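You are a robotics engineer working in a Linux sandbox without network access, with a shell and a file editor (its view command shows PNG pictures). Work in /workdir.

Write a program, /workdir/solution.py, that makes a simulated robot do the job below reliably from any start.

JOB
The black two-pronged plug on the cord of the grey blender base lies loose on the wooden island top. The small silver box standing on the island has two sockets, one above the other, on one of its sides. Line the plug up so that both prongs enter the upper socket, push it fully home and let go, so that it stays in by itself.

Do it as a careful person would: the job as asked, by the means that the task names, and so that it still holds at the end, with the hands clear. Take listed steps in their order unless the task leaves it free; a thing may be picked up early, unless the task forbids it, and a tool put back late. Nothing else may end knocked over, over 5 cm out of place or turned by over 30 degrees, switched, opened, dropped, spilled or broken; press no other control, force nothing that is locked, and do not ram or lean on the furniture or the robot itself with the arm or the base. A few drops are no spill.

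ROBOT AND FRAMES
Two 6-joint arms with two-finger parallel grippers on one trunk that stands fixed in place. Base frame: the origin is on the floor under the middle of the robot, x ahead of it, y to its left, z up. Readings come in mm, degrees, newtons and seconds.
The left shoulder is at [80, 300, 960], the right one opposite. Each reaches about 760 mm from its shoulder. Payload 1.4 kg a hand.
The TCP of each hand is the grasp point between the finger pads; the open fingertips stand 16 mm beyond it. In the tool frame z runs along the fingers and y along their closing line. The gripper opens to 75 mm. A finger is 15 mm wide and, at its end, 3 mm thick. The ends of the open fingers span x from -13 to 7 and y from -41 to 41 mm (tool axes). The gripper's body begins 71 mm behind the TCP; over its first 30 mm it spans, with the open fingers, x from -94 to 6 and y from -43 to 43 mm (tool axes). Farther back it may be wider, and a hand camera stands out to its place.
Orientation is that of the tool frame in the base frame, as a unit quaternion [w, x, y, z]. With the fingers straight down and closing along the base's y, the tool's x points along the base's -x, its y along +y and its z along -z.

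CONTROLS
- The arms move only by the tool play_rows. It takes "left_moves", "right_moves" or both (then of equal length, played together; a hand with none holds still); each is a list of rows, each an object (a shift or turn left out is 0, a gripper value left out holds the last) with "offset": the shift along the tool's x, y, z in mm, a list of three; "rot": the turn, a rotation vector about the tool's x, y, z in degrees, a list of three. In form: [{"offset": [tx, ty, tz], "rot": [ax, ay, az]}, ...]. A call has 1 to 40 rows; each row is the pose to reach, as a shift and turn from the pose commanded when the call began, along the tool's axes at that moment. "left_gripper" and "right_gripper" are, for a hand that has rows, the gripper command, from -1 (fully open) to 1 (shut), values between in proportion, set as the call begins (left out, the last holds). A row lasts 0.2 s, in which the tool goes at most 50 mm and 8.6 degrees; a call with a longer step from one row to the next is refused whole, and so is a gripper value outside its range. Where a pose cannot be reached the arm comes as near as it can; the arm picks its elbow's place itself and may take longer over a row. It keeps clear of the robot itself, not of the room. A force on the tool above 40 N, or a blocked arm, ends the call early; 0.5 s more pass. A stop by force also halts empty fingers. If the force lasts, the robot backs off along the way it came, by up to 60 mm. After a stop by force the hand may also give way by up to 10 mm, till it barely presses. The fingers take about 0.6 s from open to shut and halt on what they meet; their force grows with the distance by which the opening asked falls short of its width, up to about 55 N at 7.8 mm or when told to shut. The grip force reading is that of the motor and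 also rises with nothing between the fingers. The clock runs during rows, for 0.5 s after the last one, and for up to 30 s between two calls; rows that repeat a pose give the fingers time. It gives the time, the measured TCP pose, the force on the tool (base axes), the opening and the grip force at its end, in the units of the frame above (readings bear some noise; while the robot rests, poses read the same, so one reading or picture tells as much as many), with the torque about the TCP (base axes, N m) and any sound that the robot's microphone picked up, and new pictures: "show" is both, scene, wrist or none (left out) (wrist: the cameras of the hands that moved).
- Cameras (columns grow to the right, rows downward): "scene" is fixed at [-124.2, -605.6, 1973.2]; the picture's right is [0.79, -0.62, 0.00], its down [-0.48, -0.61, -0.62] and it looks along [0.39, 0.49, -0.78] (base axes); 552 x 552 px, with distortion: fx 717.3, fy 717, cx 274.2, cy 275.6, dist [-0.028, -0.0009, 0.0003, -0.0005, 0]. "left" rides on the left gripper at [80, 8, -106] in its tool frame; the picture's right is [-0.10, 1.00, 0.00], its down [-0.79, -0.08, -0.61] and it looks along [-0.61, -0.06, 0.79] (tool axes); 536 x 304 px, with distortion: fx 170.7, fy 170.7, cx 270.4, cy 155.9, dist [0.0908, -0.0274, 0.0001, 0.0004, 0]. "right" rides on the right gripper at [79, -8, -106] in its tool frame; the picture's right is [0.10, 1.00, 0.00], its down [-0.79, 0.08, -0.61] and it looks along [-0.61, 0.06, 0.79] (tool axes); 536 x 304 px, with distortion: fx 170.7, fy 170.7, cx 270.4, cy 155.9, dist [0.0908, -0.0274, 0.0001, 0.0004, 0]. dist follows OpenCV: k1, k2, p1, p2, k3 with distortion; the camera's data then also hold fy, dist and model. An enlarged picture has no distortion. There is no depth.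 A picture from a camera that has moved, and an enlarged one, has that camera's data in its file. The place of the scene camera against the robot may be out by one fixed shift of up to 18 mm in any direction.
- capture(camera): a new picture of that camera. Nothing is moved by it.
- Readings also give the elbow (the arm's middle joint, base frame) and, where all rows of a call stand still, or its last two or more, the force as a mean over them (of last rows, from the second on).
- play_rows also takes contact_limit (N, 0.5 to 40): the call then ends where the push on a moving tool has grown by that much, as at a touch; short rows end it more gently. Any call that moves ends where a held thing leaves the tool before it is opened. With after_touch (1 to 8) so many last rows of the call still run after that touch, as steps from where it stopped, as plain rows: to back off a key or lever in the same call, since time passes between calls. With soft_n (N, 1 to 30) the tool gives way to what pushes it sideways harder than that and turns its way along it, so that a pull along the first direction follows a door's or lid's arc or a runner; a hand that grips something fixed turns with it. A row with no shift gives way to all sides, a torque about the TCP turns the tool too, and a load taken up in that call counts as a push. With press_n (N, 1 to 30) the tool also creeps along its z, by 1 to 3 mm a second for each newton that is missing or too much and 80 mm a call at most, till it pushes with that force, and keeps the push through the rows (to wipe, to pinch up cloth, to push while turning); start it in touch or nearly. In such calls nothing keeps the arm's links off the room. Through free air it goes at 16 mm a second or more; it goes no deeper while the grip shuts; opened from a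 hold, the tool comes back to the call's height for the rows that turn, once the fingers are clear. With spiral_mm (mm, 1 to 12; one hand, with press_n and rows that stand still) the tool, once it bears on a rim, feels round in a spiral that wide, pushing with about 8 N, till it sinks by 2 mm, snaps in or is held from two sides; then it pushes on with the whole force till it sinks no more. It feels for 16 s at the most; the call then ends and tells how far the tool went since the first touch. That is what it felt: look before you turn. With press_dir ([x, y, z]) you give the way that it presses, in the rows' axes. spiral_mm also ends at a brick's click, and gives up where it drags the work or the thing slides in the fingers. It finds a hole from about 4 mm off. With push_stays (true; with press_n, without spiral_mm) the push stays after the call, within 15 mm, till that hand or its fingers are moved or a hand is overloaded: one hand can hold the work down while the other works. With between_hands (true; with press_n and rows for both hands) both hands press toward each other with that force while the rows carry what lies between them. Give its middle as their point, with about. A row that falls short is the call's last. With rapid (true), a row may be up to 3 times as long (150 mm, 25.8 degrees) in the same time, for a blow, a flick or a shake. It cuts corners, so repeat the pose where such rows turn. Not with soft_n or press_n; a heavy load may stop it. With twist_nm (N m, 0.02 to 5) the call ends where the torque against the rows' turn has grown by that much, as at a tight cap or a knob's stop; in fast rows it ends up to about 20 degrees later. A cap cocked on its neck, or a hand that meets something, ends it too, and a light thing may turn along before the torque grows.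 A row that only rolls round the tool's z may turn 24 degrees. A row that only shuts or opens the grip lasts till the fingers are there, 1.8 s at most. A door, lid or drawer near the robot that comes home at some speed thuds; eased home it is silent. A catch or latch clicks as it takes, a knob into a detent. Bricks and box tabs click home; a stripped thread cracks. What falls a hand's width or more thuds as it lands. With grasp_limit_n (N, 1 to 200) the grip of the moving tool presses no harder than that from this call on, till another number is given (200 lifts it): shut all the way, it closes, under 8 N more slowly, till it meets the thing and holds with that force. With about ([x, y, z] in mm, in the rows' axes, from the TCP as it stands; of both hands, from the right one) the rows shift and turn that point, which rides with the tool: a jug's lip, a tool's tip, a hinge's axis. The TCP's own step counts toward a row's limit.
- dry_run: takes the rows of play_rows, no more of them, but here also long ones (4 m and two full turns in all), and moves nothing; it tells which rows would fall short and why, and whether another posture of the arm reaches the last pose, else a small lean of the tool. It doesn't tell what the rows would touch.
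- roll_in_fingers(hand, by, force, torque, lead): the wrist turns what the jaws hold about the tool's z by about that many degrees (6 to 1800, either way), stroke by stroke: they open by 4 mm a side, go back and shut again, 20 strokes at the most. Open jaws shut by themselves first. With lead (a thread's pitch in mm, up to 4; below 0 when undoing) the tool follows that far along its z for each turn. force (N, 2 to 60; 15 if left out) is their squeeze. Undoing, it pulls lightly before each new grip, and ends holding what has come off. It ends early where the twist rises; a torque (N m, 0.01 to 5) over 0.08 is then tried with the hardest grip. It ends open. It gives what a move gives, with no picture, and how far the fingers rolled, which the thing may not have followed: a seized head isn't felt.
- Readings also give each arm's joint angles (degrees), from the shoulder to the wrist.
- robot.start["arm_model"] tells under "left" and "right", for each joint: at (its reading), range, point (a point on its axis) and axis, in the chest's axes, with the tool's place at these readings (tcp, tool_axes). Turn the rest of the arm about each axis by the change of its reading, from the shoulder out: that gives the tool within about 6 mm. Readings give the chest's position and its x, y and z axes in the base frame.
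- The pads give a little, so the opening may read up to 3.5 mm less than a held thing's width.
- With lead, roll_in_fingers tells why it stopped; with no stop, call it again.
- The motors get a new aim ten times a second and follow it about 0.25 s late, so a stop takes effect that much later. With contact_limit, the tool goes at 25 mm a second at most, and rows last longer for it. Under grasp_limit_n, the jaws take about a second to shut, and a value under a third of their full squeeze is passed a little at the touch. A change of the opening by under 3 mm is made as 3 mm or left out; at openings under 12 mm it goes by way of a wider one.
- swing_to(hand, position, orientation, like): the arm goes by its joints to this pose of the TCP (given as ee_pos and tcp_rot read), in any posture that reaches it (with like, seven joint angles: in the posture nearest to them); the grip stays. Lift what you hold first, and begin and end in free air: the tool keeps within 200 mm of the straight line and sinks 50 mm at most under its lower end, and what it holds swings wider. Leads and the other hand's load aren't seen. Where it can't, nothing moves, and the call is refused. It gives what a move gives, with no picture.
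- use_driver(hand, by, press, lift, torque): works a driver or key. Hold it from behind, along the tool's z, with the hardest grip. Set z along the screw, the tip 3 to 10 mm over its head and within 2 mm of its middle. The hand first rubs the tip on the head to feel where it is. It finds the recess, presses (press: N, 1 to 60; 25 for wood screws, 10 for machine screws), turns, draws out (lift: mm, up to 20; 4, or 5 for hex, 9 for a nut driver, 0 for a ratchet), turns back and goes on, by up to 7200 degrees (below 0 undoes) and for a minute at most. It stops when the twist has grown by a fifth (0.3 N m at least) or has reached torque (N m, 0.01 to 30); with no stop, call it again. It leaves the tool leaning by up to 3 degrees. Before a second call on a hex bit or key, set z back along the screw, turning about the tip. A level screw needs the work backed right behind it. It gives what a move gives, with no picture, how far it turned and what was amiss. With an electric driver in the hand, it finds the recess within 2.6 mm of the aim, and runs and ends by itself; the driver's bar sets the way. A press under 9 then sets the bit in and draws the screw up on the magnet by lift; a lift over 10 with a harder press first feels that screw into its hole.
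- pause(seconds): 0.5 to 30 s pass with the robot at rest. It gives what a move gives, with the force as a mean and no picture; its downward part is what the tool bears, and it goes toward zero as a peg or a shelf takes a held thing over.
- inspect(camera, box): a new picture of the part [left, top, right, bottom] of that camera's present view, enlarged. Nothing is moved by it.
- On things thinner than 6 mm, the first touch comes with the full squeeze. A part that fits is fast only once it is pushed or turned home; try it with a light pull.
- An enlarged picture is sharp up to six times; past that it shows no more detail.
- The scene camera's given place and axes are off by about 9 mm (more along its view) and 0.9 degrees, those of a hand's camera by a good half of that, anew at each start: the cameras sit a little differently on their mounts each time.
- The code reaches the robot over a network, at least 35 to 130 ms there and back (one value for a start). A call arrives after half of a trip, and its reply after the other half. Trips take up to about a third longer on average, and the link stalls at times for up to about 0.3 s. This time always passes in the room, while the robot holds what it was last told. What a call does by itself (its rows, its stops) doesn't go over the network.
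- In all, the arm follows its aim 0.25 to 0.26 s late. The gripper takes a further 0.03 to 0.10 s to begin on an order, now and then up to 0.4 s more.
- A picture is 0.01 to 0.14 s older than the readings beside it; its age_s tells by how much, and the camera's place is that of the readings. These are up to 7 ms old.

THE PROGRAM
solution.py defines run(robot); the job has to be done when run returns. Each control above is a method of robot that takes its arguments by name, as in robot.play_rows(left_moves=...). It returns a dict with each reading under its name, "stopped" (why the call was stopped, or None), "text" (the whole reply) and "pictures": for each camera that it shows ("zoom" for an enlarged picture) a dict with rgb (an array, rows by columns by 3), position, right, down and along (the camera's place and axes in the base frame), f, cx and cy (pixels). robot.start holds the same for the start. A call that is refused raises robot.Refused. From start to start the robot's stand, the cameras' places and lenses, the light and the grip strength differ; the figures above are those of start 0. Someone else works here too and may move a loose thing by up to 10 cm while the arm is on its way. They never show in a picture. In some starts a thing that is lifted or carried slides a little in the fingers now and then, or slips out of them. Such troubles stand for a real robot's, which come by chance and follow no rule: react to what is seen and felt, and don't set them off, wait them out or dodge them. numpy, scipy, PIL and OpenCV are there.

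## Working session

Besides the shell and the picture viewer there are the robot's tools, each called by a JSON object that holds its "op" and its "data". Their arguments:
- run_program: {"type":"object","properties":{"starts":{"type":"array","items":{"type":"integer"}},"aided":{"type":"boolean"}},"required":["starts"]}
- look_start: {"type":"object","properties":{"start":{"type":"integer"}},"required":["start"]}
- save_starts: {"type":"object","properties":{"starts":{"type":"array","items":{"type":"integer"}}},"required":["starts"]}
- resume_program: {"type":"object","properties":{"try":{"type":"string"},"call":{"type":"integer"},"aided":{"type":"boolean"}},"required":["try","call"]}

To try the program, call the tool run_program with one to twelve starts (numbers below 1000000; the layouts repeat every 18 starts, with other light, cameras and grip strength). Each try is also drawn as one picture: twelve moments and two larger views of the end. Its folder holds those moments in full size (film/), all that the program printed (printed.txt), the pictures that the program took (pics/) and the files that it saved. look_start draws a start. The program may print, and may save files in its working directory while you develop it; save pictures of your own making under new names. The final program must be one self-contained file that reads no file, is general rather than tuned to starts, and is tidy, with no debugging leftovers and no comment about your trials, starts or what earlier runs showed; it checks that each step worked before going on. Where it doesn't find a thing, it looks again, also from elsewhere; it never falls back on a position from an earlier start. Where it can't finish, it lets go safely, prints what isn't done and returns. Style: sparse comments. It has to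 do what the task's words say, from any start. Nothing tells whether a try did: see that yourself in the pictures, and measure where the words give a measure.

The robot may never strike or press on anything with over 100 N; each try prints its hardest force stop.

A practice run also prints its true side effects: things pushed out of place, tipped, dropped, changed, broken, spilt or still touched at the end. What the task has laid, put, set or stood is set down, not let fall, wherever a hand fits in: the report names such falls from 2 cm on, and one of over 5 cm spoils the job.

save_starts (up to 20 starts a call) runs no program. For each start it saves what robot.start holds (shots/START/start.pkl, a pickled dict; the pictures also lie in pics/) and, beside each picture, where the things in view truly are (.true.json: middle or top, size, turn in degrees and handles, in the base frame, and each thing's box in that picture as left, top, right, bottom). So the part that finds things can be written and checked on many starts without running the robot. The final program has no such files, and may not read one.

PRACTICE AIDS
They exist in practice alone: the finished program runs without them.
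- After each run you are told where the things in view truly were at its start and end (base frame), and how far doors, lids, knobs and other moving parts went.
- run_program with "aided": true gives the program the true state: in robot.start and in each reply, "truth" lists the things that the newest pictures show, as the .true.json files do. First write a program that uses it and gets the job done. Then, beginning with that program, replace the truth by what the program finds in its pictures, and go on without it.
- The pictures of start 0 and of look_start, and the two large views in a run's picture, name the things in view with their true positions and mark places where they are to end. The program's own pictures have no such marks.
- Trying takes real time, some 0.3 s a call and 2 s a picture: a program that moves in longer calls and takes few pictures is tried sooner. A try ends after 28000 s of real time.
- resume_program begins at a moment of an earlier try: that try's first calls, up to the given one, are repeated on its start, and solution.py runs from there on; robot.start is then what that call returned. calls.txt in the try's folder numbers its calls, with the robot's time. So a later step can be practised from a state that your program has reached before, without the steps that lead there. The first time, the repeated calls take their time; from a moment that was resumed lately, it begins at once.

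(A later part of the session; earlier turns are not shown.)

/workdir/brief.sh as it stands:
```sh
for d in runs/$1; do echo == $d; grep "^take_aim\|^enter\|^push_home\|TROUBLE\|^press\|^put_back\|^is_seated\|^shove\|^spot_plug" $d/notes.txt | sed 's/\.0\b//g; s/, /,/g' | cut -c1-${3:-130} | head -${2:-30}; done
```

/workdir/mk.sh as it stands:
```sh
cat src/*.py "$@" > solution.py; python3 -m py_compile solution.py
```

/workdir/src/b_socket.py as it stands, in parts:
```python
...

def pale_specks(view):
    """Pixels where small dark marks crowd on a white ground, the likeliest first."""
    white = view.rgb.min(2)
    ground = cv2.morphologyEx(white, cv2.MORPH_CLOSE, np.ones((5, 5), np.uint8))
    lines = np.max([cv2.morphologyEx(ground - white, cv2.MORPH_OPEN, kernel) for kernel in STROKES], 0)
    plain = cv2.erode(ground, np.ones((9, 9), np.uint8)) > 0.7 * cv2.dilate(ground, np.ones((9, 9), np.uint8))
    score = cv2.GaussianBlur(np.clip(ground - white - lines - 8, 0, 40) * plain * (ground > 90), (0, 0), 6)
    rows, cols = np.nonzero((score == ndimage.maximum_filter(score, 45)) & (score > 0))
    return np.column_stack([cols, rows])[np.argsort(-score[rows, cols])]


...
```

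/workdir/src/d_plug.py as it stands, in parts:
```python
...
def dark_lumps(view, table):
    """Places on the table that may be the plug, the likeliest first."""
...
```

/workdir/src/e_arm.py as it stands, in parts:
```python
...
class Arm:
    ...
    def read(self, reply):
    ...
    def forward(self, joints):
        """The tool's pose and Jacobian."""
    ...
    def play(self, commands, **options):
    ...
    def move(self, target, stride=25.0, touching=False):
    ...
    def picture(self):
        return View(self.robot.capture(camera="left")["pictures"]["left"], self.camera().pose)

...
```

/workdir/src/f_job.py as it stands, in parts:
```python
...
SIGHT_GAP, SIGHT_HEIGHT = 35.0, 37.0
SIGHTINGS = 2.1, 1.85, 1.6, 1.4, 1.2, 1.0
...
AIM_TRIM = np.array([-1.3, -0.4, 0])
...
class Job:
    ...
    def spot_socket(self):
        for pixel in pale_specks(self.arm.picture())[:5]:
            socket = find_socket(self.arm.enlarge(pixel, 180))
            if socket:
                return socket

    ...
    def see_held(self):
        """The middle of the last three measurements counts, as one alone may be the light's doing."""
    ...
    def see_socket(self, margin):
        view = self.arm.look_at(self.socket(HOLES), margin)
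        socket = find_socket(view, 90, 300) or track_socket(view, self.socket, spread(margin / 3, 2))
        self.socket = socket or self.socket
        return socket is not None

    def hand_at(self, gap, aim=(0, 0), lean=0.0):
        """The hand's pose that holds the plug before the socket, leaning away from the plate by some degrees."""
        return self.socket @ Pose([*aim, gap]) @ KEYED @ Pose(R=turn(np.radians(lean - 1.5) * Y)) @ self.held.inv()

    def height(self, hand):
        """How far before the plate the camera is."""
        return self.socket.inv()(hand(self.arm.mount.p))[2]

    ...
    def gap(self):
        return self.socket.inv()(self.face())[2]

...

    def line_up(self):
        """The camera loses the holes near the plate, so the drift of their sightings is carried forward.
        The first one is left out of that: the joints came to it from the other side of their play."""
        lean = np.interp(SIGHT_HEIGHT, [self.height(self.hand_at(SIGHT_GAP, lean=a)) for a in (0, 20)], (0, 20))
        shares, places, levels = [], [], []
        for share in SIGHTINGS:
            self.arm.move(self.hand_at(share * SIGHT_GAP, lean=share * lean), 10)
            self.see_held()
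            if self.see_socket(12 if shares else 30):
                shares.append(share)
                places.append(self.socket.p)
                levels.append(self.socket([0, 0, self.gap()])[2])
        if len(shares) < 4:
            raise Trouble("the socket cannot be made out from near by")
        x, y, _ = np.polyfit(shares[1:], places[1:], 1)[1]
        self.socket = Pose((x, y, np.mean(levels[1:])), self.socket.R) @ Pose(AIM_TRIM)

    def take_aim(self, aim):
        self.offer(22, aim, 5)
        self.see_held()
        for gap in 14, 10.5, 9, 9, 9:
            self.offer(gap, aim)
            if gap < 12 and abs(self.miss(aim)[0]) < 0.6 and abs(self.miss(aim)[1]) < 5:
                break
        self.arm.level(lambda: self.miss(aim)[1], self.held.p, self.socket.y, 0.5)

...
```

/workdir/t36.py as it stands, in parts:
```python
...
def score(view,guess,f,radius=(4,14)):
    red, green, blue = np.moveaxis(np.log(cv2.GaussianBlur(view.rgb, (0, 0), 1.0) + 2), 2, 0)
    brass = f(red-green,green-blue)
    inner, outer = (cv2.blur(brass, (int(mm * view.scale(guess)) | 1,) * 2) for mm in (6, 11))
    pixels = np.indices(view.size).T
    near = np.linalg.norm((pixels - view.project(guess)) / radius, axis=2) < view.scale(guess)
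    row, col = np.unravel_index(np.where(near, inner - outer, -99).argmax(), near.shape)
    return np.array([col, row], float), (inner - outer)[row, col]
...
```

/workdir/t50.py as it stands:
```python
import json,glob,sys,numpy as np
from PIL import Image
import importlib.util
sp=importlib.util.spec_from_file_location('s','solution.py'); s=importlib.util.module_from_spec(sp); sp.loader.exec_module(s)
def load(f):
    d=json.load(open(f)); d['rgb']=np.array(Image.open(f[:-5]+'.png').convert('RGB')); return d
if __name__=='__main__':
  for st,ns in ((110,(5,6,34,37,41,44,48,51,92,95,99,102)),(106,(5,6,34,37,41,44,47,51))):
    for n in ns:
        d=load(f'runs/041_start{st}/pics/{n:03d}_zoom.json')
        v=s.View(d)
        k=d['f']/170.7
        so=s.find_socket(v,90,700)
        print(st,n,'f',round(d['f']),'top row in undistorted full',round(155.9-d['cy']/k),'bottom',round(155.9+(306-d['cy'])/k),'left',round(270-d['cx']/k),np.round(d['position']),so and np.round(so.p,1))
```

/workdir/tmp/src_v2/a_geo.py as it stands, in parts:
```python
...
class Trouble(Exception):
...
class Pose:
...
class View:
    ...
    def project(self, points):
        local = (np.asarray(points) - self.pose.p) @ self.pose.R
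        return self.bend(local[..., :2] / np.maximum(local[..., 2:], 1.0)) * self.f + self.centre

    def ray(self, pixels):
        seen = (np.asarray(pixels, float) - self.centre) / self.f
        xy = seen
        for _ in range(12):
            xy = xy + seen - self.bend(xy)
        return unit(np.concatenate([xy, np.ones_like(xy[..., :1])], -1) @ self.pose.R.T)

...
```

```bash
cd /workdir && python3 - <<'EOF'
p='src/f_job.py'
s=open(p).read()
a=s.index('    def line_up(self):'); b=s.index('    def take_aim(self, aim):')
new='''    def sight(self):
        """Come up to the plate in stages: each stage that showed the socket, its place and the level before it."""
        lean = np.interp(SIGHT_HEIGHT, [self.height(self.hand_at(SIGHT_GAP, lean=a)) for a in (0, 20)], (0, 20))
        seen = []
        for share in SIGHTINGS:
            self.arm.move(self.hand_at(share * SIGHT_GAP, lean=share * lean), 10)
            self.see_held()
            if self.see_socket(12 if seen else 30):
                seen.append((share, self.socket.p, self.socket([0, 0, self.gap()])[2]))
        return seen

    def line_up(self):
        """The camera loses the holes near the plate, so the drift of their sightings is carried forward.
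        The first one is left out of that: the joints came to it from the other side of their play."""
        for _ in range(3):
            seen = self.sight()
            if len(seen) >= 4:
                shares, places, levels = zip(*seen[1:])
                x, y, _ = np.polyfit(shares, places, 1)[1]
                self.socket = Pose((x, y, np.mean(levels)), self.socket.R) @ Pose(AIM_TRIM)
                return
        raise Trouble("the socket cannot be made out from near by")

'''
s=s[:a]+new+s[b:]
open(p,'w').write(s)
EOF
sh mk.sh dev.py
```

```text
(no output)
```

{"op": "run_program", "data": {"starts": [100,103,106,108,109,110], "aided": true}}

```text
start 100: the program ran to its end; ended at 115 s after 98 calls; force stops 0; side effects: none; picture: runs/042_start100/film.png
truly, at the start (base frame, mm): blender plug middle [600.0, 100.0, 918.0], turned -179.0 degrees; island outlet upper socket middle [590.0, -76.0, 998.0], turned -180.0 degrees; wind-up timer middle [629.0, 372.0, 942.0], turned 20.0 degrees; timer dial middle [639.0, 345.0, 944.0], turned to 0.0 degrees (shut 0.0, open 300.0); thing middle [590.0, -130.0, 965.0], turned -180.0 degrees; blender cord middle [657.0, 57.0, 949.0]; blender speed dial middle [780.0, 243.0, 985.0], turned to 0.0 degrees (shut 0.0, open 120.0); blender middle [780.0, 150.0, 975.0], turned -180.0 degrees; blender drive middle [780.0, 150.0, 1046.0], turned to -0.0 degrees (shut 0.0, open 180.0)
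truly, at the end (base frame, mm): blender plug middle [590.0, -55.0, 989.0], turned 180.0 degrees; island outlet upper socket middle [590.0, -76.0, 998.0], turned -180.0 degrees; thing middle [590.0, -130.0, 965.0], turned -180.0 degrees; timer dial middle [639.0, 345.0, 944.0], turned to 0.0 degrees (shut 0.0, open 300.0); wind-up timer middle [629.0, 372.0, 942.0], turned 20.0 degrees; blender cord middle [667.0, 13.0, 972.0]; blender drive middle [780.0, 150.0, 1046.0], turned to 0.0 degrees (shut 0.0, open 180.0); blender middle [780.0, 150.0, 975.0], turned 180.0 degrees; blender speed dial middle [780.0, 243.0, 985.0], turned to 0.0 degrees (shut 0.0, open 120.0)
truly, parts that move: timer dial turns from 0 (shut) to 300 (open) degrees: 0 at the start, 0 to 0 on the way, 0 at the end; blender speed dial turns from 0 (shut) to 120 (open) degrees: 0 at the start, 0 to 0 on the way, 0 at the end; blender drive turns from 0 (shut) to 180 (open) degrees: -0 at the start, -0 to -0 on the way, 0 at the end; kitchen scale tare button slides from 0 (shut) to 2 (open) mm: -0 at the start, -0 to -0 on the way, -0 at the end
Starting over: the plug is not squarely between the fingers

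start 103: the program ran to its end; ended at 105 s after 88 calls; force stops 0; side effects: none; picture: runs/042_start103/film.png
truly, at the start (base frame, mm): blender plug middle [600.0, 100.0, 918.0], turned -179.0 degrees; island outlet upper socket middle [590.0, -76.0, 998.0], turned -180.0 degrees; wind-up timer middle [629.0, 372.0, 942.0], turned 20.0 degrees; timer dial middle [639.0, 345.0, 944.0], turned to 0.0 degrees (shut 0.0, open 300.0); thing middle [590.0, -130.0, 965.0], turned -180.0 degrees; blender cord middle [657.0, 57.0, 949.0]; blender speed dial middle [780.0, 243.0, 985.0], turned to 0.0 degrees (shut 0.0, open 120.0); blender middle [780.0, 150.0, 975.0], turned -180.0 degrees; lid drawer middle [815.0, 239.0, 759.0], slid to 0.0 (shut 0.0, open 330.0); blender drive middle [780.0, 150.0, 1046.0], turned to -0.0 degrees (shut 0.0, open 180.0)
truly, at the end (base frame, mm): blender plug middle [590.0, -55.0, 989.0], turned 180.0 degrees; island outlet upper socket middle [590.0, -76.0, 998.0], turned -180.0 degrees; thing middle [590.0, -130.0, 965.0], turned -180.0 degrees; timer dial middle [639.0, 345.0, 944.0], turned to 0.0 degrees (shut 0.0, open 300.0); wind-up timer middle [629.0, 372.0, 942.0], turned 20.0 degrees; blender cord middle [666.0, 13.0, 972.0]; blender drive middle [780.0, 150.0, 1046.0], turned to -0.0 degrees (shut 0.0, open 180.0); blender speed dial middle [780.0, 243.0, 985.0], turned to 0.0 degrees (shut 0.0, open 120.0); blender middle [780.0, 150.0, 975.0], turned -180.0 degrees
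truly, parts that move: timer dial turns from 0 (shut) to 300 (open) degrees: 0 at the start, 0 to 0 on the way, 0 at the end; blender speed dial turns from 0 (shut) to 120 (open) degrees: 0 at the start, 0 to 0 on the way, 0 at the end; lid drawer slides from 0 (shut) to 330 (open) mm: 0 at the start, 0 to 0 on the way, 0 at the end; blender drive turns from 0 (shut) to 180 (open) degrees: -0 at the start, -0 to -0 on the way, -0 at the end; kitchen scale tare button slides from 0 (shut) to 2 (open) mm: -0 at the start, -0 to -0 on the way, -0 at the end

start 106: the program ran to its end; ended at 82 s after 83 calls; force stops 0; side effects: none; picture: runs/042_start106/film.png
truly, at the start (base frame, mm): blender plug middle [550.0, 100.0, 918.0], turned -179.0 degrees; island outlet upper socket middle [540.0, -76.0, 998.0], turned -180.0 degrees; wind-up timer middle [579.0, 372.0, 942.0], turned 20.0 degrees; thing middle [540.0, -130.0, 965.0], turned -180.0 degrees; blender cord middle [607.0, 57.0, 949.0]; blender middle [730.0, 150.0, 975.0], turned -180.0 degrees; mashing bowl middle [800.0, 330.0, 936.0], turned 180.0 degrees; kitchen scale middle [770.0, -50.0, 909.0], turned 0.0 degrees
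truly, at the end (base frame, mm): blender plug middle [540.0, -55.0, 989.0], turned 180.0 degrees; island outlet upper socket middle [540.0, -76.0, 998.0], turned -180.0 degrees; thing middle [540.0, -130.0, 965.0], turned -180.0 degrees; timer dial middle [589.0, 345.0, 944.0], turned to 0.0 degrees (shut 0.0, open 300.0); wind-up timer middle [579.0, 372.0, 942.0], turned 20.0 degrees; blender cord middle [616.0, 13.0, 972.0]; blender speed dial middle [730.0, 243.0, 985.0], turned to 0.0 degrees (shut 0.0, open 120.0); blender middle [730.0, 150.0, 975.0], turned -180.0 degrees; kitchen scale middle [770.0, -50.0, 909.0], turned 0.0 degrees
truly, parts that move: timer dial turns from 0 (shut) to 300 (open) degrees: 0 at the start, 0 to 0 on the way, 0 at the end; blender drive turns from 0 (shut) to 180 (open) degrees: -0 at the start, -0 to -0 on the way, -0 at the end; blender speed dial turns from 0 (shut) to 120 (open) degrees: 0 at the start, 0 to 0 on the way, 0 at the end; kitchen scale tare button slides from 0 (shut) to 2 (open) mm: -0 at the start, -0 to -0 on the way, -0 at the end

start 108: the program ran to its end; ended at 84 s after 73 calls; force stops 0; side effects: none; picture: runs/042_start108/film.png
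truly, at the start (base frame, mm): blender plug middle [500.0, 100.0, 918.0], turned -179.0 degrees; island outlet upper socket middle [490.0, -76.0, 998.0], turned -180.0 degrees; wind-up timer middle [529.0, 372.0, 942.0], turned 20.0 degrees; timer dial middle [539.0, 345.0, 944.0], turned to 0.0 degrees (shut 0.0, open 300.0); thing middle [490.0, -130.0, 965.0], turned -180.0 degrees; blender cord middle [557.0, 57.0, 949.0]; blender speed dial middle [680.0, 243.0, 985.0], turned to 0.0 degrees (shut 0.0, open 120.0); blender middle [680.0, 150.0, 975.0], turned -180.0 degrees; blender drive middle [680.0, 150.0, 1046.0], turned to -0.0 degrees (shut 0.0, open 180.0); boiled potato middle [748.0, 334.0, 926.0]; mashing bowl middle [750.0, 330.0, 936.0], turned 180.0 degrees
truly, at the end (base frame, mm): blender plug middle [490.0, -55.0, 989.0], turned 180.0 degrees; island outlet upper socket middle [490.0, -76.0, 998.0], turned -180.0 degrees; timer dial middle [539.0, 345.0, 944.0], turned to 0.0 degrees (shut 0.0, open 300.0); wind-up timer middle [529.0, 372.0, 942.0], turned 20.0 degrees; thing middle [490.0, -130.0, 965.0], turned -180.0 degrees; blender cord middle [566.0, 12.0, 972.0]; blender drive middle [680.0, 150.0, 1046.0], turned to -0.0 degrees (shut 0.0, open 180.0); blender speed dial middle [680.0, 243.0, 985.0], turned to 0.0 degrees (shut 0.0, open 120.0); blender middle [680.0, 150.0, 975.0], turned -180.0 degrees; mashing bowl middle [750.0, 330.0, 936.0], turned 180.0 degrees; boiled potato middle [748.0, 334.0, 926.0]; kitchen scale middle [720.0, -50.0, 909.0], turned 0.0 degrees
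truly, parts that move: timer dial turns from 0 (shut) to 300 (open) degrees: 0 at the start, 0 to 0 on the way, 0 at the end; blender speed dial turns from 0 (shut) to 120 (open) degrees: 0 at the start, 0 to 0 on the way, 0 at the end; blender drive turns from 0 (shut) to 180 (open) degrees: -0 at the start, -0 to -0 on the way, -0 at the end; kitchen scale tare button slides from 0 (shut) to 2 (open) mm: -0 at the start, -0 to -0 on the way, -0 at the end

start 109: the program ran to its end; ended at 16 s after 30 calls; force stops 0; side effects: none; picture: runs/042_start109/film.png
truly, at the start (base frame, mm): blender plug middle [600.0, 100.0, 918.0], turned -179.0 degrees; island outlet upper socket middle [590.0, -76.0, 998.0], turned -180.0 degrees; wind-up timer middle [629.0, 372.0, 942.0], turned 20.0 degrees; timer dial middle [639.0, 345.0, 944.0], turned to 0.0 degrees (shut 0.0, open 300.0); thing middle [590.0, -130.0, 965.0], turned -180.0 degrees; blender cord middle [657.0, 57.0, 949.0]; blender middle [780.0, 150.0, 975.0], turned -180.0 degrees; blender drive middle [780.0, 150.0, 1046.0], turned to -0.0 degrees (shut 0.0, open 180.0)
truly, at the end (base frame, mm): blender plug middle [600.0, 100.0, 918.0], turned -179.0 degrees; island outlet upper socket middle [590.0, -76.0, 998.0], turned -180.0 degrees; thing middle [590.0, -130.0, 965.0], turned -180.0 degrees; blender cord middle [657.0, 57.0, 949.0]; timer dial middle [639.0, 345.0, 944.0], turned to 0.0 degrees (shut 0.0, open 300.0); blender drive middle [780.0, 150.0, 1046.0], turned to -0.0 degrees (shut 0.0, open 180.0); wind-up timer middle [629.0, 372.0, 942.0], turned 20.0 degrees; blender middle [780.0, 150.0, 975.0], turned -180.0 degrees; blender speed dial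 middle [780.0, 243.0, 985.0], turned to 0.0 degrees (shut 0.0, open 120.0)
truly, parts that move: timer dial turns from 0 (shut) to 300 (open) degrees: 0 at the start, 0 to 0 on the way, 0 at the end; blender drive turns from 0 (shut) to 180 (open) degrees: -0 at the start, -0 to -0 on the way, -0 at the end; blender speed dial turns from 0 (shut) to 120 (open) degrees: 0 at the start, 0 to 0 on the way, 0 at the end
Not done: the plug is not in the upper socket; the socket was not found

start 110: the program ran to its end; ended at 104 s after 94 calls; force stops 0; side effects: none; picture: runs/042_start110/film.png
truly, at the start (base frame, mm): blender plug middle [550.0, 100.0, 918.0], turned -179.0 degrees; island outlet upper socket middle [540.0, -76.0, 998.0], turned -180.0 degrees; wind-up timer middle [579.0, 372.0, 942.0], turned 20.0 degrees; thing middle [540.0, -130.0, 965.0], turned -180.0 degrees; blender cord middle [607.0, 57.0, 949.0]; blender speed dial middle [730.0, 243.0, 985.0], turned to 0.0 degrees (shut 0.0, open 120.0); blender middle [730.0, 150.0, 975.0], turned -180.0 degrees; blender drive middle [730.0, 150.0, 1046.0], turned to -0.0 degrees (shut 0.0, open 180.0); mashing bowl middle [800.0, 330.0, 936.0], turned 180.0 degrees
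truly, at the end (base frame, mm): blender plug middle [540.0, -55.0, 989.0], turned 180.0 degrees; island outlet upper socket middle [540.0, -76.0, 998.0], turned -180.0 degrees; thing middle [540.0, -130.0, 965.0], turned -180.0 degrees; timer dial middle [589.0, 345.0, 944.0], turned to 0.0 degrees (shut 0.0, open 300.0); wind-up timer middle [579.0, 372.0, 942.0], turned 20.0 degrees; blender cord middle [616.0, 14.0, 972.0]; blender drive middle [730.0, 150.0, 1046.0], turned to -0.0 degrees (shut 0.0, open 180.0); blender speed dial middle [730.0, 243.0, 985.0], turned to 0.0 degrees (shut 0.0, open 120.0); blender middle [730.0, 150.0, 975.0], turned -180.0 degrees; kitchen scale middle [770.0, -50.0, 909.0], turned 0.0 degrees
truly, parts that move: blender speed dial turns from 0 (shut) to 120 (open) degrees: 0 at the start, 0 to 0 on the way, 0 at the end; blender drive turns from 0 (shut) to 180 (open) degrees: -0 at the start, -0 to -0 on the way, -0 at the end; timer dial turns from 0 (shut) to 300 (open) degrees: 0 at the start, 0 to 0 on the way, 0 at the end; kitchen scale tare button slides from 0 (shut) to 2 (open) mm: -0 at the start, -0 to -0 on the way, -0 at the end
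```

```bash
cd /workdir && ls runs/042_start109/pics | grep png | tr '\n' ' '; cat runs/042_start109/notes.txt | cut -c1-150; python3 - <<'EOF'
from PIL import Image, ImageDraw
import glob
l=[f for f in sorted(glob.glob('runs/042_start109/pics/*.png')) if not f.split('/')[-1].startswith('000')]
W=Image.new('RGB',(5*380,((len(l)+4)//5)*217))
for i,f in enumerate(l):
    im=Image.open(f).convert('RGB').resize((380,216)); ImageDraw.Draw(im).text((3,3),f.split('/')[-1],fill=(0,255,0)); W.paste(im,((i%5)*380,(i//5)*217))
W.save('tmp/v.png')
EOF
```

```text
000_left.png 000_right.png 000_scene.png 003_zoom.png 004_left.png 005_zoom.png 006_zoom.png 007_zoom.png 008_zoom.png 009_zoom.png 012_left.png 013_zoom.png 014_zoom.png 015_zoom.png 016_zoom.png 017_zoom.png 020_left.png 021_zoom.png 022_zoom.png 023_zoom.png 024_zoom.png 025_zoom.png 027_left.png 028_zoom.png 029_zoom.png 030_zoom.png 031_zoom.png 032_zoom.png move [396.4, 297.8, 973.4] err [0.2, -0.4, -3.7] [600.0, 100.0, 918.0, -179.0, 0] F [-1.8, 0.0, -2.3]
move [386.4, 189.1, 1053.1] err [-3.6, -0.9, 3.1] [600.0, 100.0, 918.0, -179.0, 0] F [3.8, 0.1, 1.9]
calibrate True 0.74 [76.1, 13.1, -98.3, -28.0, -31.5, 91.7]
spot_socket None
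move [420.9, 38.5, 1071.9] err [0.9, -1.5, 1.9] [600.0, 100.0, 918.0, -179.0, 0] F [-4.3, 4.8, -4.3]
spot_socket None
move [382.6, 282.9, 1077.8] err [2.6, 2.9, -2.2] [600.0, 100.0, 918.0, -179.0, 0] F [-3.8, -1.1, -4.0]
spot_socket None
move [397.2, 96.3, 1098.6] err [-2.8, -3.7, -1.4] [600.0, 100.0, 918.0, -179.0, 0] F [-4.0, 4.1, -6.3]
spot_socket None
survey TROUBLE the socket was not found
```

View /workdir/tmp/v.png

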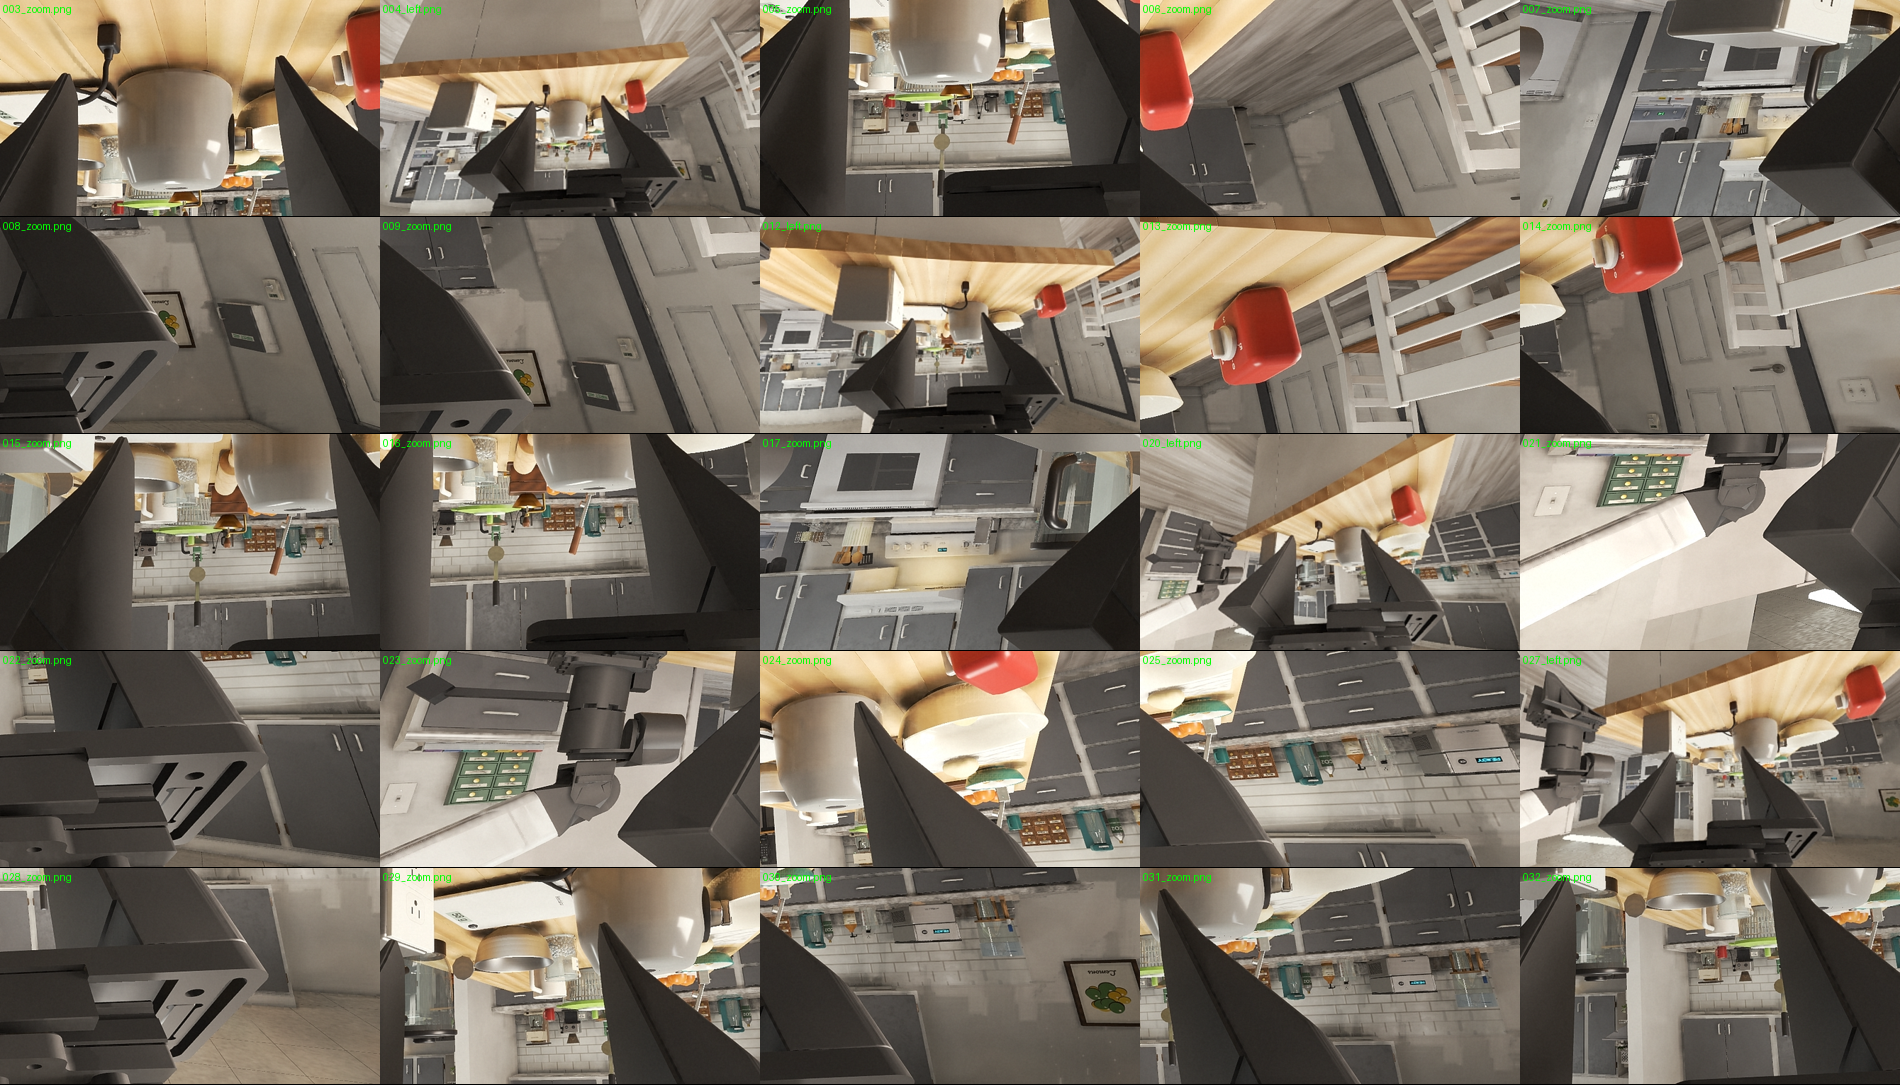

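```bash
cd /workdir && ls -d runs/* | wc -l; cat > t51.py <<'EOF'
import json,glob,sys,re,numpy as np,cv2
from scipy import ndimage
from t50 import s,load
def dx_of(d):
    t=open(d+'/printed.txt').read() if False else ''
    return None
files=[]
for d in sorted(glob.glob('runs/0[2-4]*')):
    fs=sorted(glob.glob(d+'/pics/*_left.json'))
    fs=[f for f in fs if not f.split('/')[-1].startswith('000')]
    if not fs: continue
    f=fs[0]; j=json.load(open(f))
    if abs(j['position'][1]-198)>25 or abs(j['position'][2]-1100)>30: continue
    files.append(f)
st2dx={}
def dx(st):
    m={10:100,11:50,12:0,13:100,14:50,15:100,16:50,17:50,0:0,1:100,2:50,3:0}
    return m.get(st%18)
print(len(files))
import pickle
out=[]
for f in files:
    d=f.split('/pics')[0]; st=int(d.split('start')[1])
    try:
        L=pickle.load(open(d+'/log.pkl','rb')); tr=L[0][2].get('truth')
        x=[t['centre'][0] for t in tr if t['name']=='blender plug'][0]-500
        st2dx[st%18]=x
    except Exception as e: pass
print(st2dx)
pickle.dump((files,st2dx),open('tmp/lookouts.pkl','wb'))
EOF
python3 t51.py
```

```text
125
80
{1: 100.0, 0: 0.0, 2: 50.0, 3: 0.0, 4: 100.0, 5: 50.0, 6: 0.0, 7: 100.0, 10: 100.0, 11: 50.0, 12: 0.0, 13: 100.0, 14: 50.0, 15: 100.0, 16: 50.0, 17: 50.0, 8: 50.0, 9: 0.0}
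```

```bash
cd /workdir && cat > t52.py <<'EOF'
import pickle,numpy as np,cv2,collections
from scipy import ndimage
from t50 import s,load
files,st2dx=pickle.load(open('tmp/lookouts.pkl','rb'))
def rank(c,p):
    for i,q in enumerate(c):
        if abs(q[0]-p[0])<45 and abs(q[1]-p[1])<28: return i
    return 99
def down(v,c):
    r=v.ray(c)
    return c[(r[:,2]<-0.12)&(r[:,2]>-0.85)&(r[:,0]>0)]
R=collections.defaultdict(list)
for f in files:
    st=int(f.split('start')[1].split('/')[0]); v=s.View(load(f))
    P=np.array([490+st2dx[st%18],-75,968.]); p=v.project(P)
    c=s.pale_specks(v)
    R['now'].append(rank(c,p)); R['down'].append(rank(down(v,c),p))
    R['rz'].append(round(v.ray(p)[2],2))
for k in R: print(k,sorted(collections.Counter(R[k]).items()))
EOF
python3 t52.py
```

```text
now [(0, 28), (1, 9), (2, 16), (3, 17), (4, 3), (5, 3), (9, 1), (11, 3)]
down [(0, 43), (1, 24), (2, 10), (3, 2), (4, 1)]
rz [(np.float64(-0.35), 11), (np.float64(-0.34), 12), (np.float64(-0.33), 3), (np.float64(-0.32), 25), (np.float64(-0.31), 1), (np.float64(-0.3), 14), (np.float64(-0.29), 14)]
```

```bash
cd /workdir && python3 - <<'EOF'
p='src/b_socket.py'
s=open(p).read()
old='''def pale_specks(view):
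    """Pixels where small dark marks crowd on a white ground, the likeliest first."""
'''
new='''def socket_hints(view):
    """Pixels below the horizon: first where small dark marks crowd on a white ground, then a plain grid."""
'''
assert old in s; s=s.replace(old,new)
old='''    return np.column_stack([cols, rows])[np.argsort(-score[rows, cols])]
'''
new='''    specks = np.column_stack([cols, rows])[np.argsort(-score[rows, cols])]
    grid = (np.indices((5, 5)).reshape(2, -1).T + 1) * view.size / 6
    return np.concatenate([pixels[view.ray(pixels)[:, 2] < -0.15][:most] for pixels, most in ((specks, 6), (grid, 25))])
'''
assert old in s; s=s.replace(old,new)
open(p,'w').write(s)
p='src/f_job.py'
s=open(p).read()
old='for pixel in pale_specks(self.arm.picture())[:5]:'
assert old in s; s=s.replace(old,'for pixel in socket_hints(self.arm.picture()):')
open(p,'w').write(s)
EOF
sh mk.sh dev.py; awk 'length>120' src/*.py
cat > t53.py <<'EOF'
import pickle,numpy as np,cv2,collections,glob
from t50 import s,load
files,st2dx=pickle.load(open('tmp/lookouts.pkl','rb'))
C=collections.Counter(); N=collections.Counter(); H=collections.Counter()
for f in files:
    d=f.split('/pics')[0]; st=int(d.split('start')[1])
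    v=s.View(load(f))
    h=s.socket_hints(v); N[len(h)]+=1
    p=v.project(np.array([490+st2dx[st%18],-75,968.]))
    H[int(((np.abs(h-p)<(60,30)).all(1)).sum())]+=1
    c=s.dark_lumps(v,905.)
    p=v.project(np.array([500+st2dx[st%18],100,913.]))
    dd=np.linalg.norm(v.project(c)-p,axis=1)
    C[(int(dd.argmin()) if dd.min()<18 else 99)]+=1
print(sorted(C.items()),sorted(N.items()),sorted(H.items()))
EOF
python3 t53.py
python3 - <<'EOF'
from PIL import Image, ImageDraw
import glob
l=[f for f in sorted(glob.glob('/workdir/runs/041_start103/pics/*_zoom.png'))]
print([x[-12:-9] for x in l])
EOF
```

```text
[(0, 77), (99, 3)] [(21, 80)] [(2, 22), (3, 31), (4, 24), (5, 3)]
['003', '005', '006', '010', '014', '016', '018', '035', '038', '040', '041', '043', '044', '047', '048', '050', '051', '053', '054', '057', '058', '060', '079', '096', '110', '131', '150', '165', '180', '195', '210', '233', '236', '240', '242', '244', '252', '255', '257', '258', '260', '261', '263', '264', '266', '267', '269', '270', '272', '273', '275', '288', '317']
```

```bash
cd /workdir && cat >> t53.py <<'EOF'
for f in files:
    d=f.split('/pics')[0]; st=int(d.split('start')[1])
    v=s.View(load(f)); c=s.dark_lumps(v,905.)
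    p=v.project(np.array([500+st2dx[st%18],100,913.]))
    dd=np.linalg.norm(v.project(c)-p,axis=1)
    if dd.min()>=18: print(f,np.round(dd,0))
EOF
python3 t53.py | tail -3
python3 - <<'EOF'
from PIL import Image, ImageDraw
l=[f'/workdir/runs/041_start103/pics/{n:03d}_zoom.png' for n in (18,35,38,57,58,60,79,150,210,244,252,272,273,275,288,317)]
W=Image.new('RGB',(4*470,4*269))
for i,f in enumerate(l):
    im=Image.open(f).convert('RGB').point(lambda x:255*(x/255)**0.7).resize((470,268)); ImageDraw.Draw(im).text((3,3),f.split('/')[-1],fill=(0,255,0)); W.paste(im,((i%4)*470,(i//4)*269))
W.save('/workdir/tmp/v.png')
EOF
```

```text
runs/029_start10/pics/004_left.json [ 18.  65. 219. 135. 110.  59. 186.  27.  99. 219.  77.]
runs/029_start17/pics/004_left.json [ 18.  64.  90. 100. 196.  82.  97. 217. 275.  76. 286.]
runs/040_start17/pics/004_left.json [ 18.  63.  98.  92. 218. 196.  99.  81. 276.]
```

View /workdir/tmp/v.png

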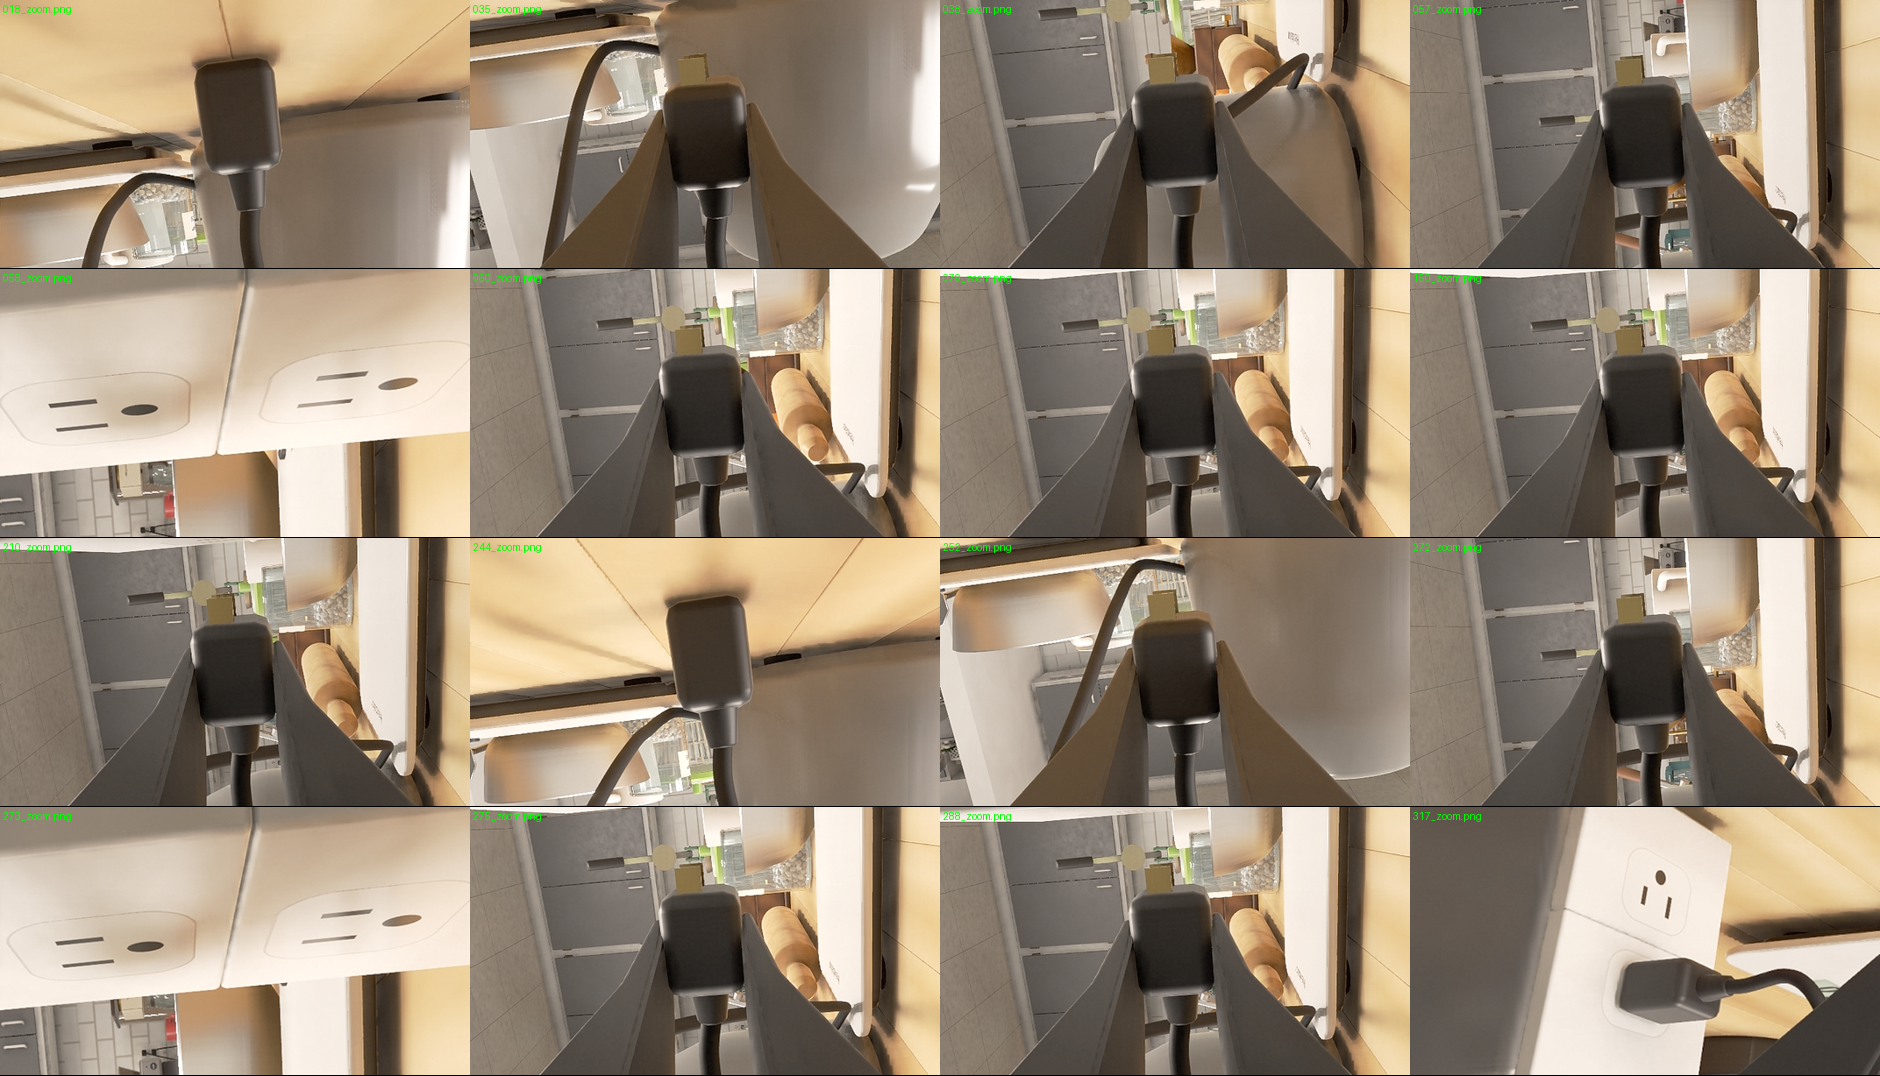

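```bash
cd /workdir && sh brief.sh '042*' 16 150; grep "^see_held\|^see_socket\|^line_up" runs/042_start103/notes.txt | cut -c1-170;  grep -B8 -A3 "TROUBLE" runs/042_start100/notes.txt | cut -c1-170
```

```text
== runs/042_start100
spot_plug [596.2,111.2,875.4,0.9,3,2] 0.95
see_held TROUBLE the plug is not squarely between the fingers
put_back [588,76,918,-164,0]
is_seated False
spot_plug [587.2,87.1,873.8,0.6,1.9,17.8] 0.95
take_aim [0. 0.] miss [-0.3,-0.3] [-4.1,-0.1,8.3] [593,-46,989,178,90]
enter True [-1.6,-0.8,1.3] [590,-53,989,-180,90]
press 25 [589.6,-57.8,978.7] F [1.4,1.4,-0.6] None [590,-53,989,-180,90]
press 29 [589.2,-59.1,978] F [-2.5,6,-0.6] None [590,-55,989,-180,90] heard: snap
press 3 [593.2,-53.4,977.3] F [0.4,-2.6,-2.6] None [590,-55,989,-180,90]
push_home True [-2.7,-1,2.5] [590,-55,989,180,90]
is_seated True
== runs/042_start103
spot_plug [599.2,95.9,897.2,-1.9,0.2,1.7] 0.91
take_aim [0. 0.] miss [-0.3,0] [-3.9,0.1,8.1] [598,-46,989,180,90]
enter False [-6.5,0.9,1.8] [599,-52,990,-176,90]
take_aim [2.8 0. ] miss [-0.7,-0.2] [-2,-0.1,8.8] [596,-46,988,179,90]
enter True [2.3,0.4,0.9] [590,-53,989,-178,90]
press 25 [577.2,-57.5,991.2] F [-1.1,5.3,-0.7] None [590,-53,989,-178,90]
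press 29 [576.7,-58.8,991.1] F [-5.5,10,0.5] None [590,-55,989,-179,90] heard: snap
press 3 [580.7,-52.3,990.5] F [-1.8,-0.4,1.1] None [590,-55,989,-179,90]
push_home True [1.9,0.2,1.3] [590,-55,989,-180,90]
is_seated True
== runs/042_start106
spot_plug [560,96.5,909.7,-3.6,-1.5,4.3] 0.95
take_aim [0. 0.] miss [0.2,-0.4] [-6.2,0.2,11.3] [547,-44,988,179,89]
enter True [-0.5,0.4,2.1] [540,-53,989,-178,90]
press 25 [521,-55.6,1003.5] F [0.4,5,-0.4] None [540,-55,989,-179,90] heard: snap
press 3 [525.3,-49.5,1002.4] F [-2.1,-0.4,-0.1] None [540,-55,989,-179,90]
push_home True [-1.4,0.6,3.5] [540,-55,989,-180,90]
is_seated True
== runs/042_start108
spot_plug [497.8,96,891.8,-3.4,2.6,3.4] 0.86
take_aim [0. 0.] miss [-0.3,-0.2] [-5.2,0.2,9.2] [496,-46,988,179,91]
enter True [-1.8,0.1,2.4] [490,-53,989,-178,91]
press 25 [485.8,-56.7,984.4] F [2,3.2,-2.4] None [490,-55,989,-179,91] heard: snap
press 3 [490.1,-51.6,983.7] F [4.7,-6.7,-2.3] None [490,-55,989,-179,91]
push_home True [-2.6,0.5,2.7] [490,-55,989,-180,90]
is_seated True
== runs/042_start109
survey TROUBLE the socket was not found
== runs/042_start110
spot_plug [561.6,103.3,905.7,-1.4,-1.6,4.7] 0.89
take_aim [0. 0.] miss [-0.5,-0.4] [-7.3,0.3,11.4] [550,-44,988,-180,90]
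enter False [-8.3,0.9,0.7] [551,-54,989,-177,90]
take_aim [2.8 0. ] miss [0.3,-0.2] [-2.8,0.4,10.3] [546,-45,988,178,90]
enter True [2.6,0.6,2.6] [540,-53,989,-179,90]
press 25 [519.9,-57,1001.9] F [2.9,2.7,-1.2] None [539,-53,989,-179,90]
press 29 [520.1,-57,1001.9] F [-0.1,3,-1.7] None [540,-53,989,-179,89]
press 35 [520.6,-57.9,1001.3] F [-1.5,4.5,-3.5] stopped in row 11 (left hand): the arm was blocked; the commanded pose is now the measured one [540,-5
press 3 [523.9,-53.5,1000.6] F [1.8,-4.6,0.5] None [540,-55,989,180,90]
push_home True [2.6,0.5,1] [540,-55,989,180,90]
is_seated True
see_held tip [2.1, -0.6, 12.2] pitch -0.8 raw [-0.4, 0.1, -0.8] 5.7 [599.0, 100.0, 950.0, -178.0, 2]
see_held tip [2.0, -0.7, 12.2] pitch -0.6 raw [-0.3, 0.1, -0.4] 5.9 [590.0, 49.0, 985.0, -179.0, 90]
see_held tip [2.1, -0.8, 12.2] pitch -0.8 raw [-1.1, -0.4, -1.0] 6.0 [594.0, 14.0, 995.0, 164.0, 91]
see_socket True [590.5, -70.2, 992.4] [-1.8, -0.6, -1.6] h 89.5 face [2.1, 6.1, 69.2]
see_held tip [1.8, -0.8, 12.2] pitch -0.4 raw [-0.2, 0.0, -0.4] 6.1 [597.0, 14.0, 989.0, 165.0, 90]
see_socket True [588.7, -72.8, 992.4] [-2.0, -0.7, -1.9] h 87.8 face [-2.0, -0.4, 69.7]
see_held tip [2.8, -0.8, 12.6] pitch -0.8 raw [-1.5, -0.4, -0.8] 5.8 [594.0, 0.0, 991.0, 167.0, 90]
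see_socket True [589.2, -72.9, 993.1] [-1.9, -0.9, -1.6] h 68.0 face [1.5, 1.4, 54.4]
see_held tip [3.2, -0.8, 12.7] pitch -0.8 raw [-1.5, -0.4, -1.2] 6.0 [594.0, -5.0, 988.0, 169.0, 90]
see_socket True [589.8, -73.0, 992.3] [-1.8, -0.9, -1.6] h 60.0 face [1.5, -2.3, 49.4]
see_held tip [3.3, -0.8, 12.7] pitch -1.2 raw [-1.7, -0.4, -1.2] 6.1 [594.0, -13.0, 989.0, 170.0, 90]
see_socket True [589.9, -73.2, 992.2] [-1.9, -1.1, -1.5] h 49.2 face [0.2, -1.1, 42.0]
see_held tip [3.3, -0.8, 12.6] pitch -1.2 raw [-1.4, -0.4, -1.6] 5.9 [594.0, -19.0, 990.0, 172.0, 90]
see_socket True [590.0, -73.4, 992.2] [-1.7, -1.0, -1.5] h 39.9 face [0.3, 0.1, 35.7]
line_up [593.0, -74.1, 990.5]
see_held tip [3.5, -0.8, 12.7] pitch -1.2 raw [-3.0, -0.8, 0.8] 5.7 [600.0, -33.0, 989.0, -180.0, 90]
see_held tip [3.4, -0.8, 12.6] pitch -1.6 raw [-1.6, -0.4, -1.6] 5.4 [597.0, -35.0, 988.0, 179.0, 90]
move [589.2, 105.2, 910.0] err [0.2, 1.0, 1.5] [600.0, 100.0, 918.0, -179.0, 0] F [-4.1, 1.5, 1.5]
move [596.0, 102.0, 904.3] err [1.0, -2.3, 1.8] [600.0, 100.0, 918.0, -179.0, 0] F [-3.4, 2.3, 1.3]
turn_joint 3 0.56 [595.8, 101.7, 904.6] [600.0, 100.0, 918.0, -179.0, 0] F [0.7, -0.2, 0.3]
turn_joint 3 0.6 [594.8, 101.9, 902.5] [600.0, 100.0, 918.0, -179.0, 0] F [-0.8, 0.1, 1.0]
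grip 30 29.9 None [600.0, 100.0, 918.0, -179.0, 0]
grip 0 19.1 None [600.0, 99.0, 918.0, -179.0, 0]
grip 0 19.1 None [600.0, 99.0, 918.0, -179.0, 0]
move [594.5, 102.1, 940.1] err [-0.3, 0.2, -7.4] [597.0, 99.0, 921.0, 177.0, 9] F [0.5, 0.1, -3.1]
see_held TROUBLE the plug is not squarely between the fingers
grip 0 4.6 None [597.0, 99.0, 921.0, 176.0, 9]
move [594.6, 108.7, 946.9] err [-0.1, 0.4, -0.5] [597.0, 104.0, 928.0, 177.0, 8] F [7.4, -3.8, -1.2]
move [600.6, 103.6, 935.5] err [5.9, -4.7, 23.1] [607.0, 101.0, 919.0, 172.0, 3] F [0.1, -0.1, 3.9]
```

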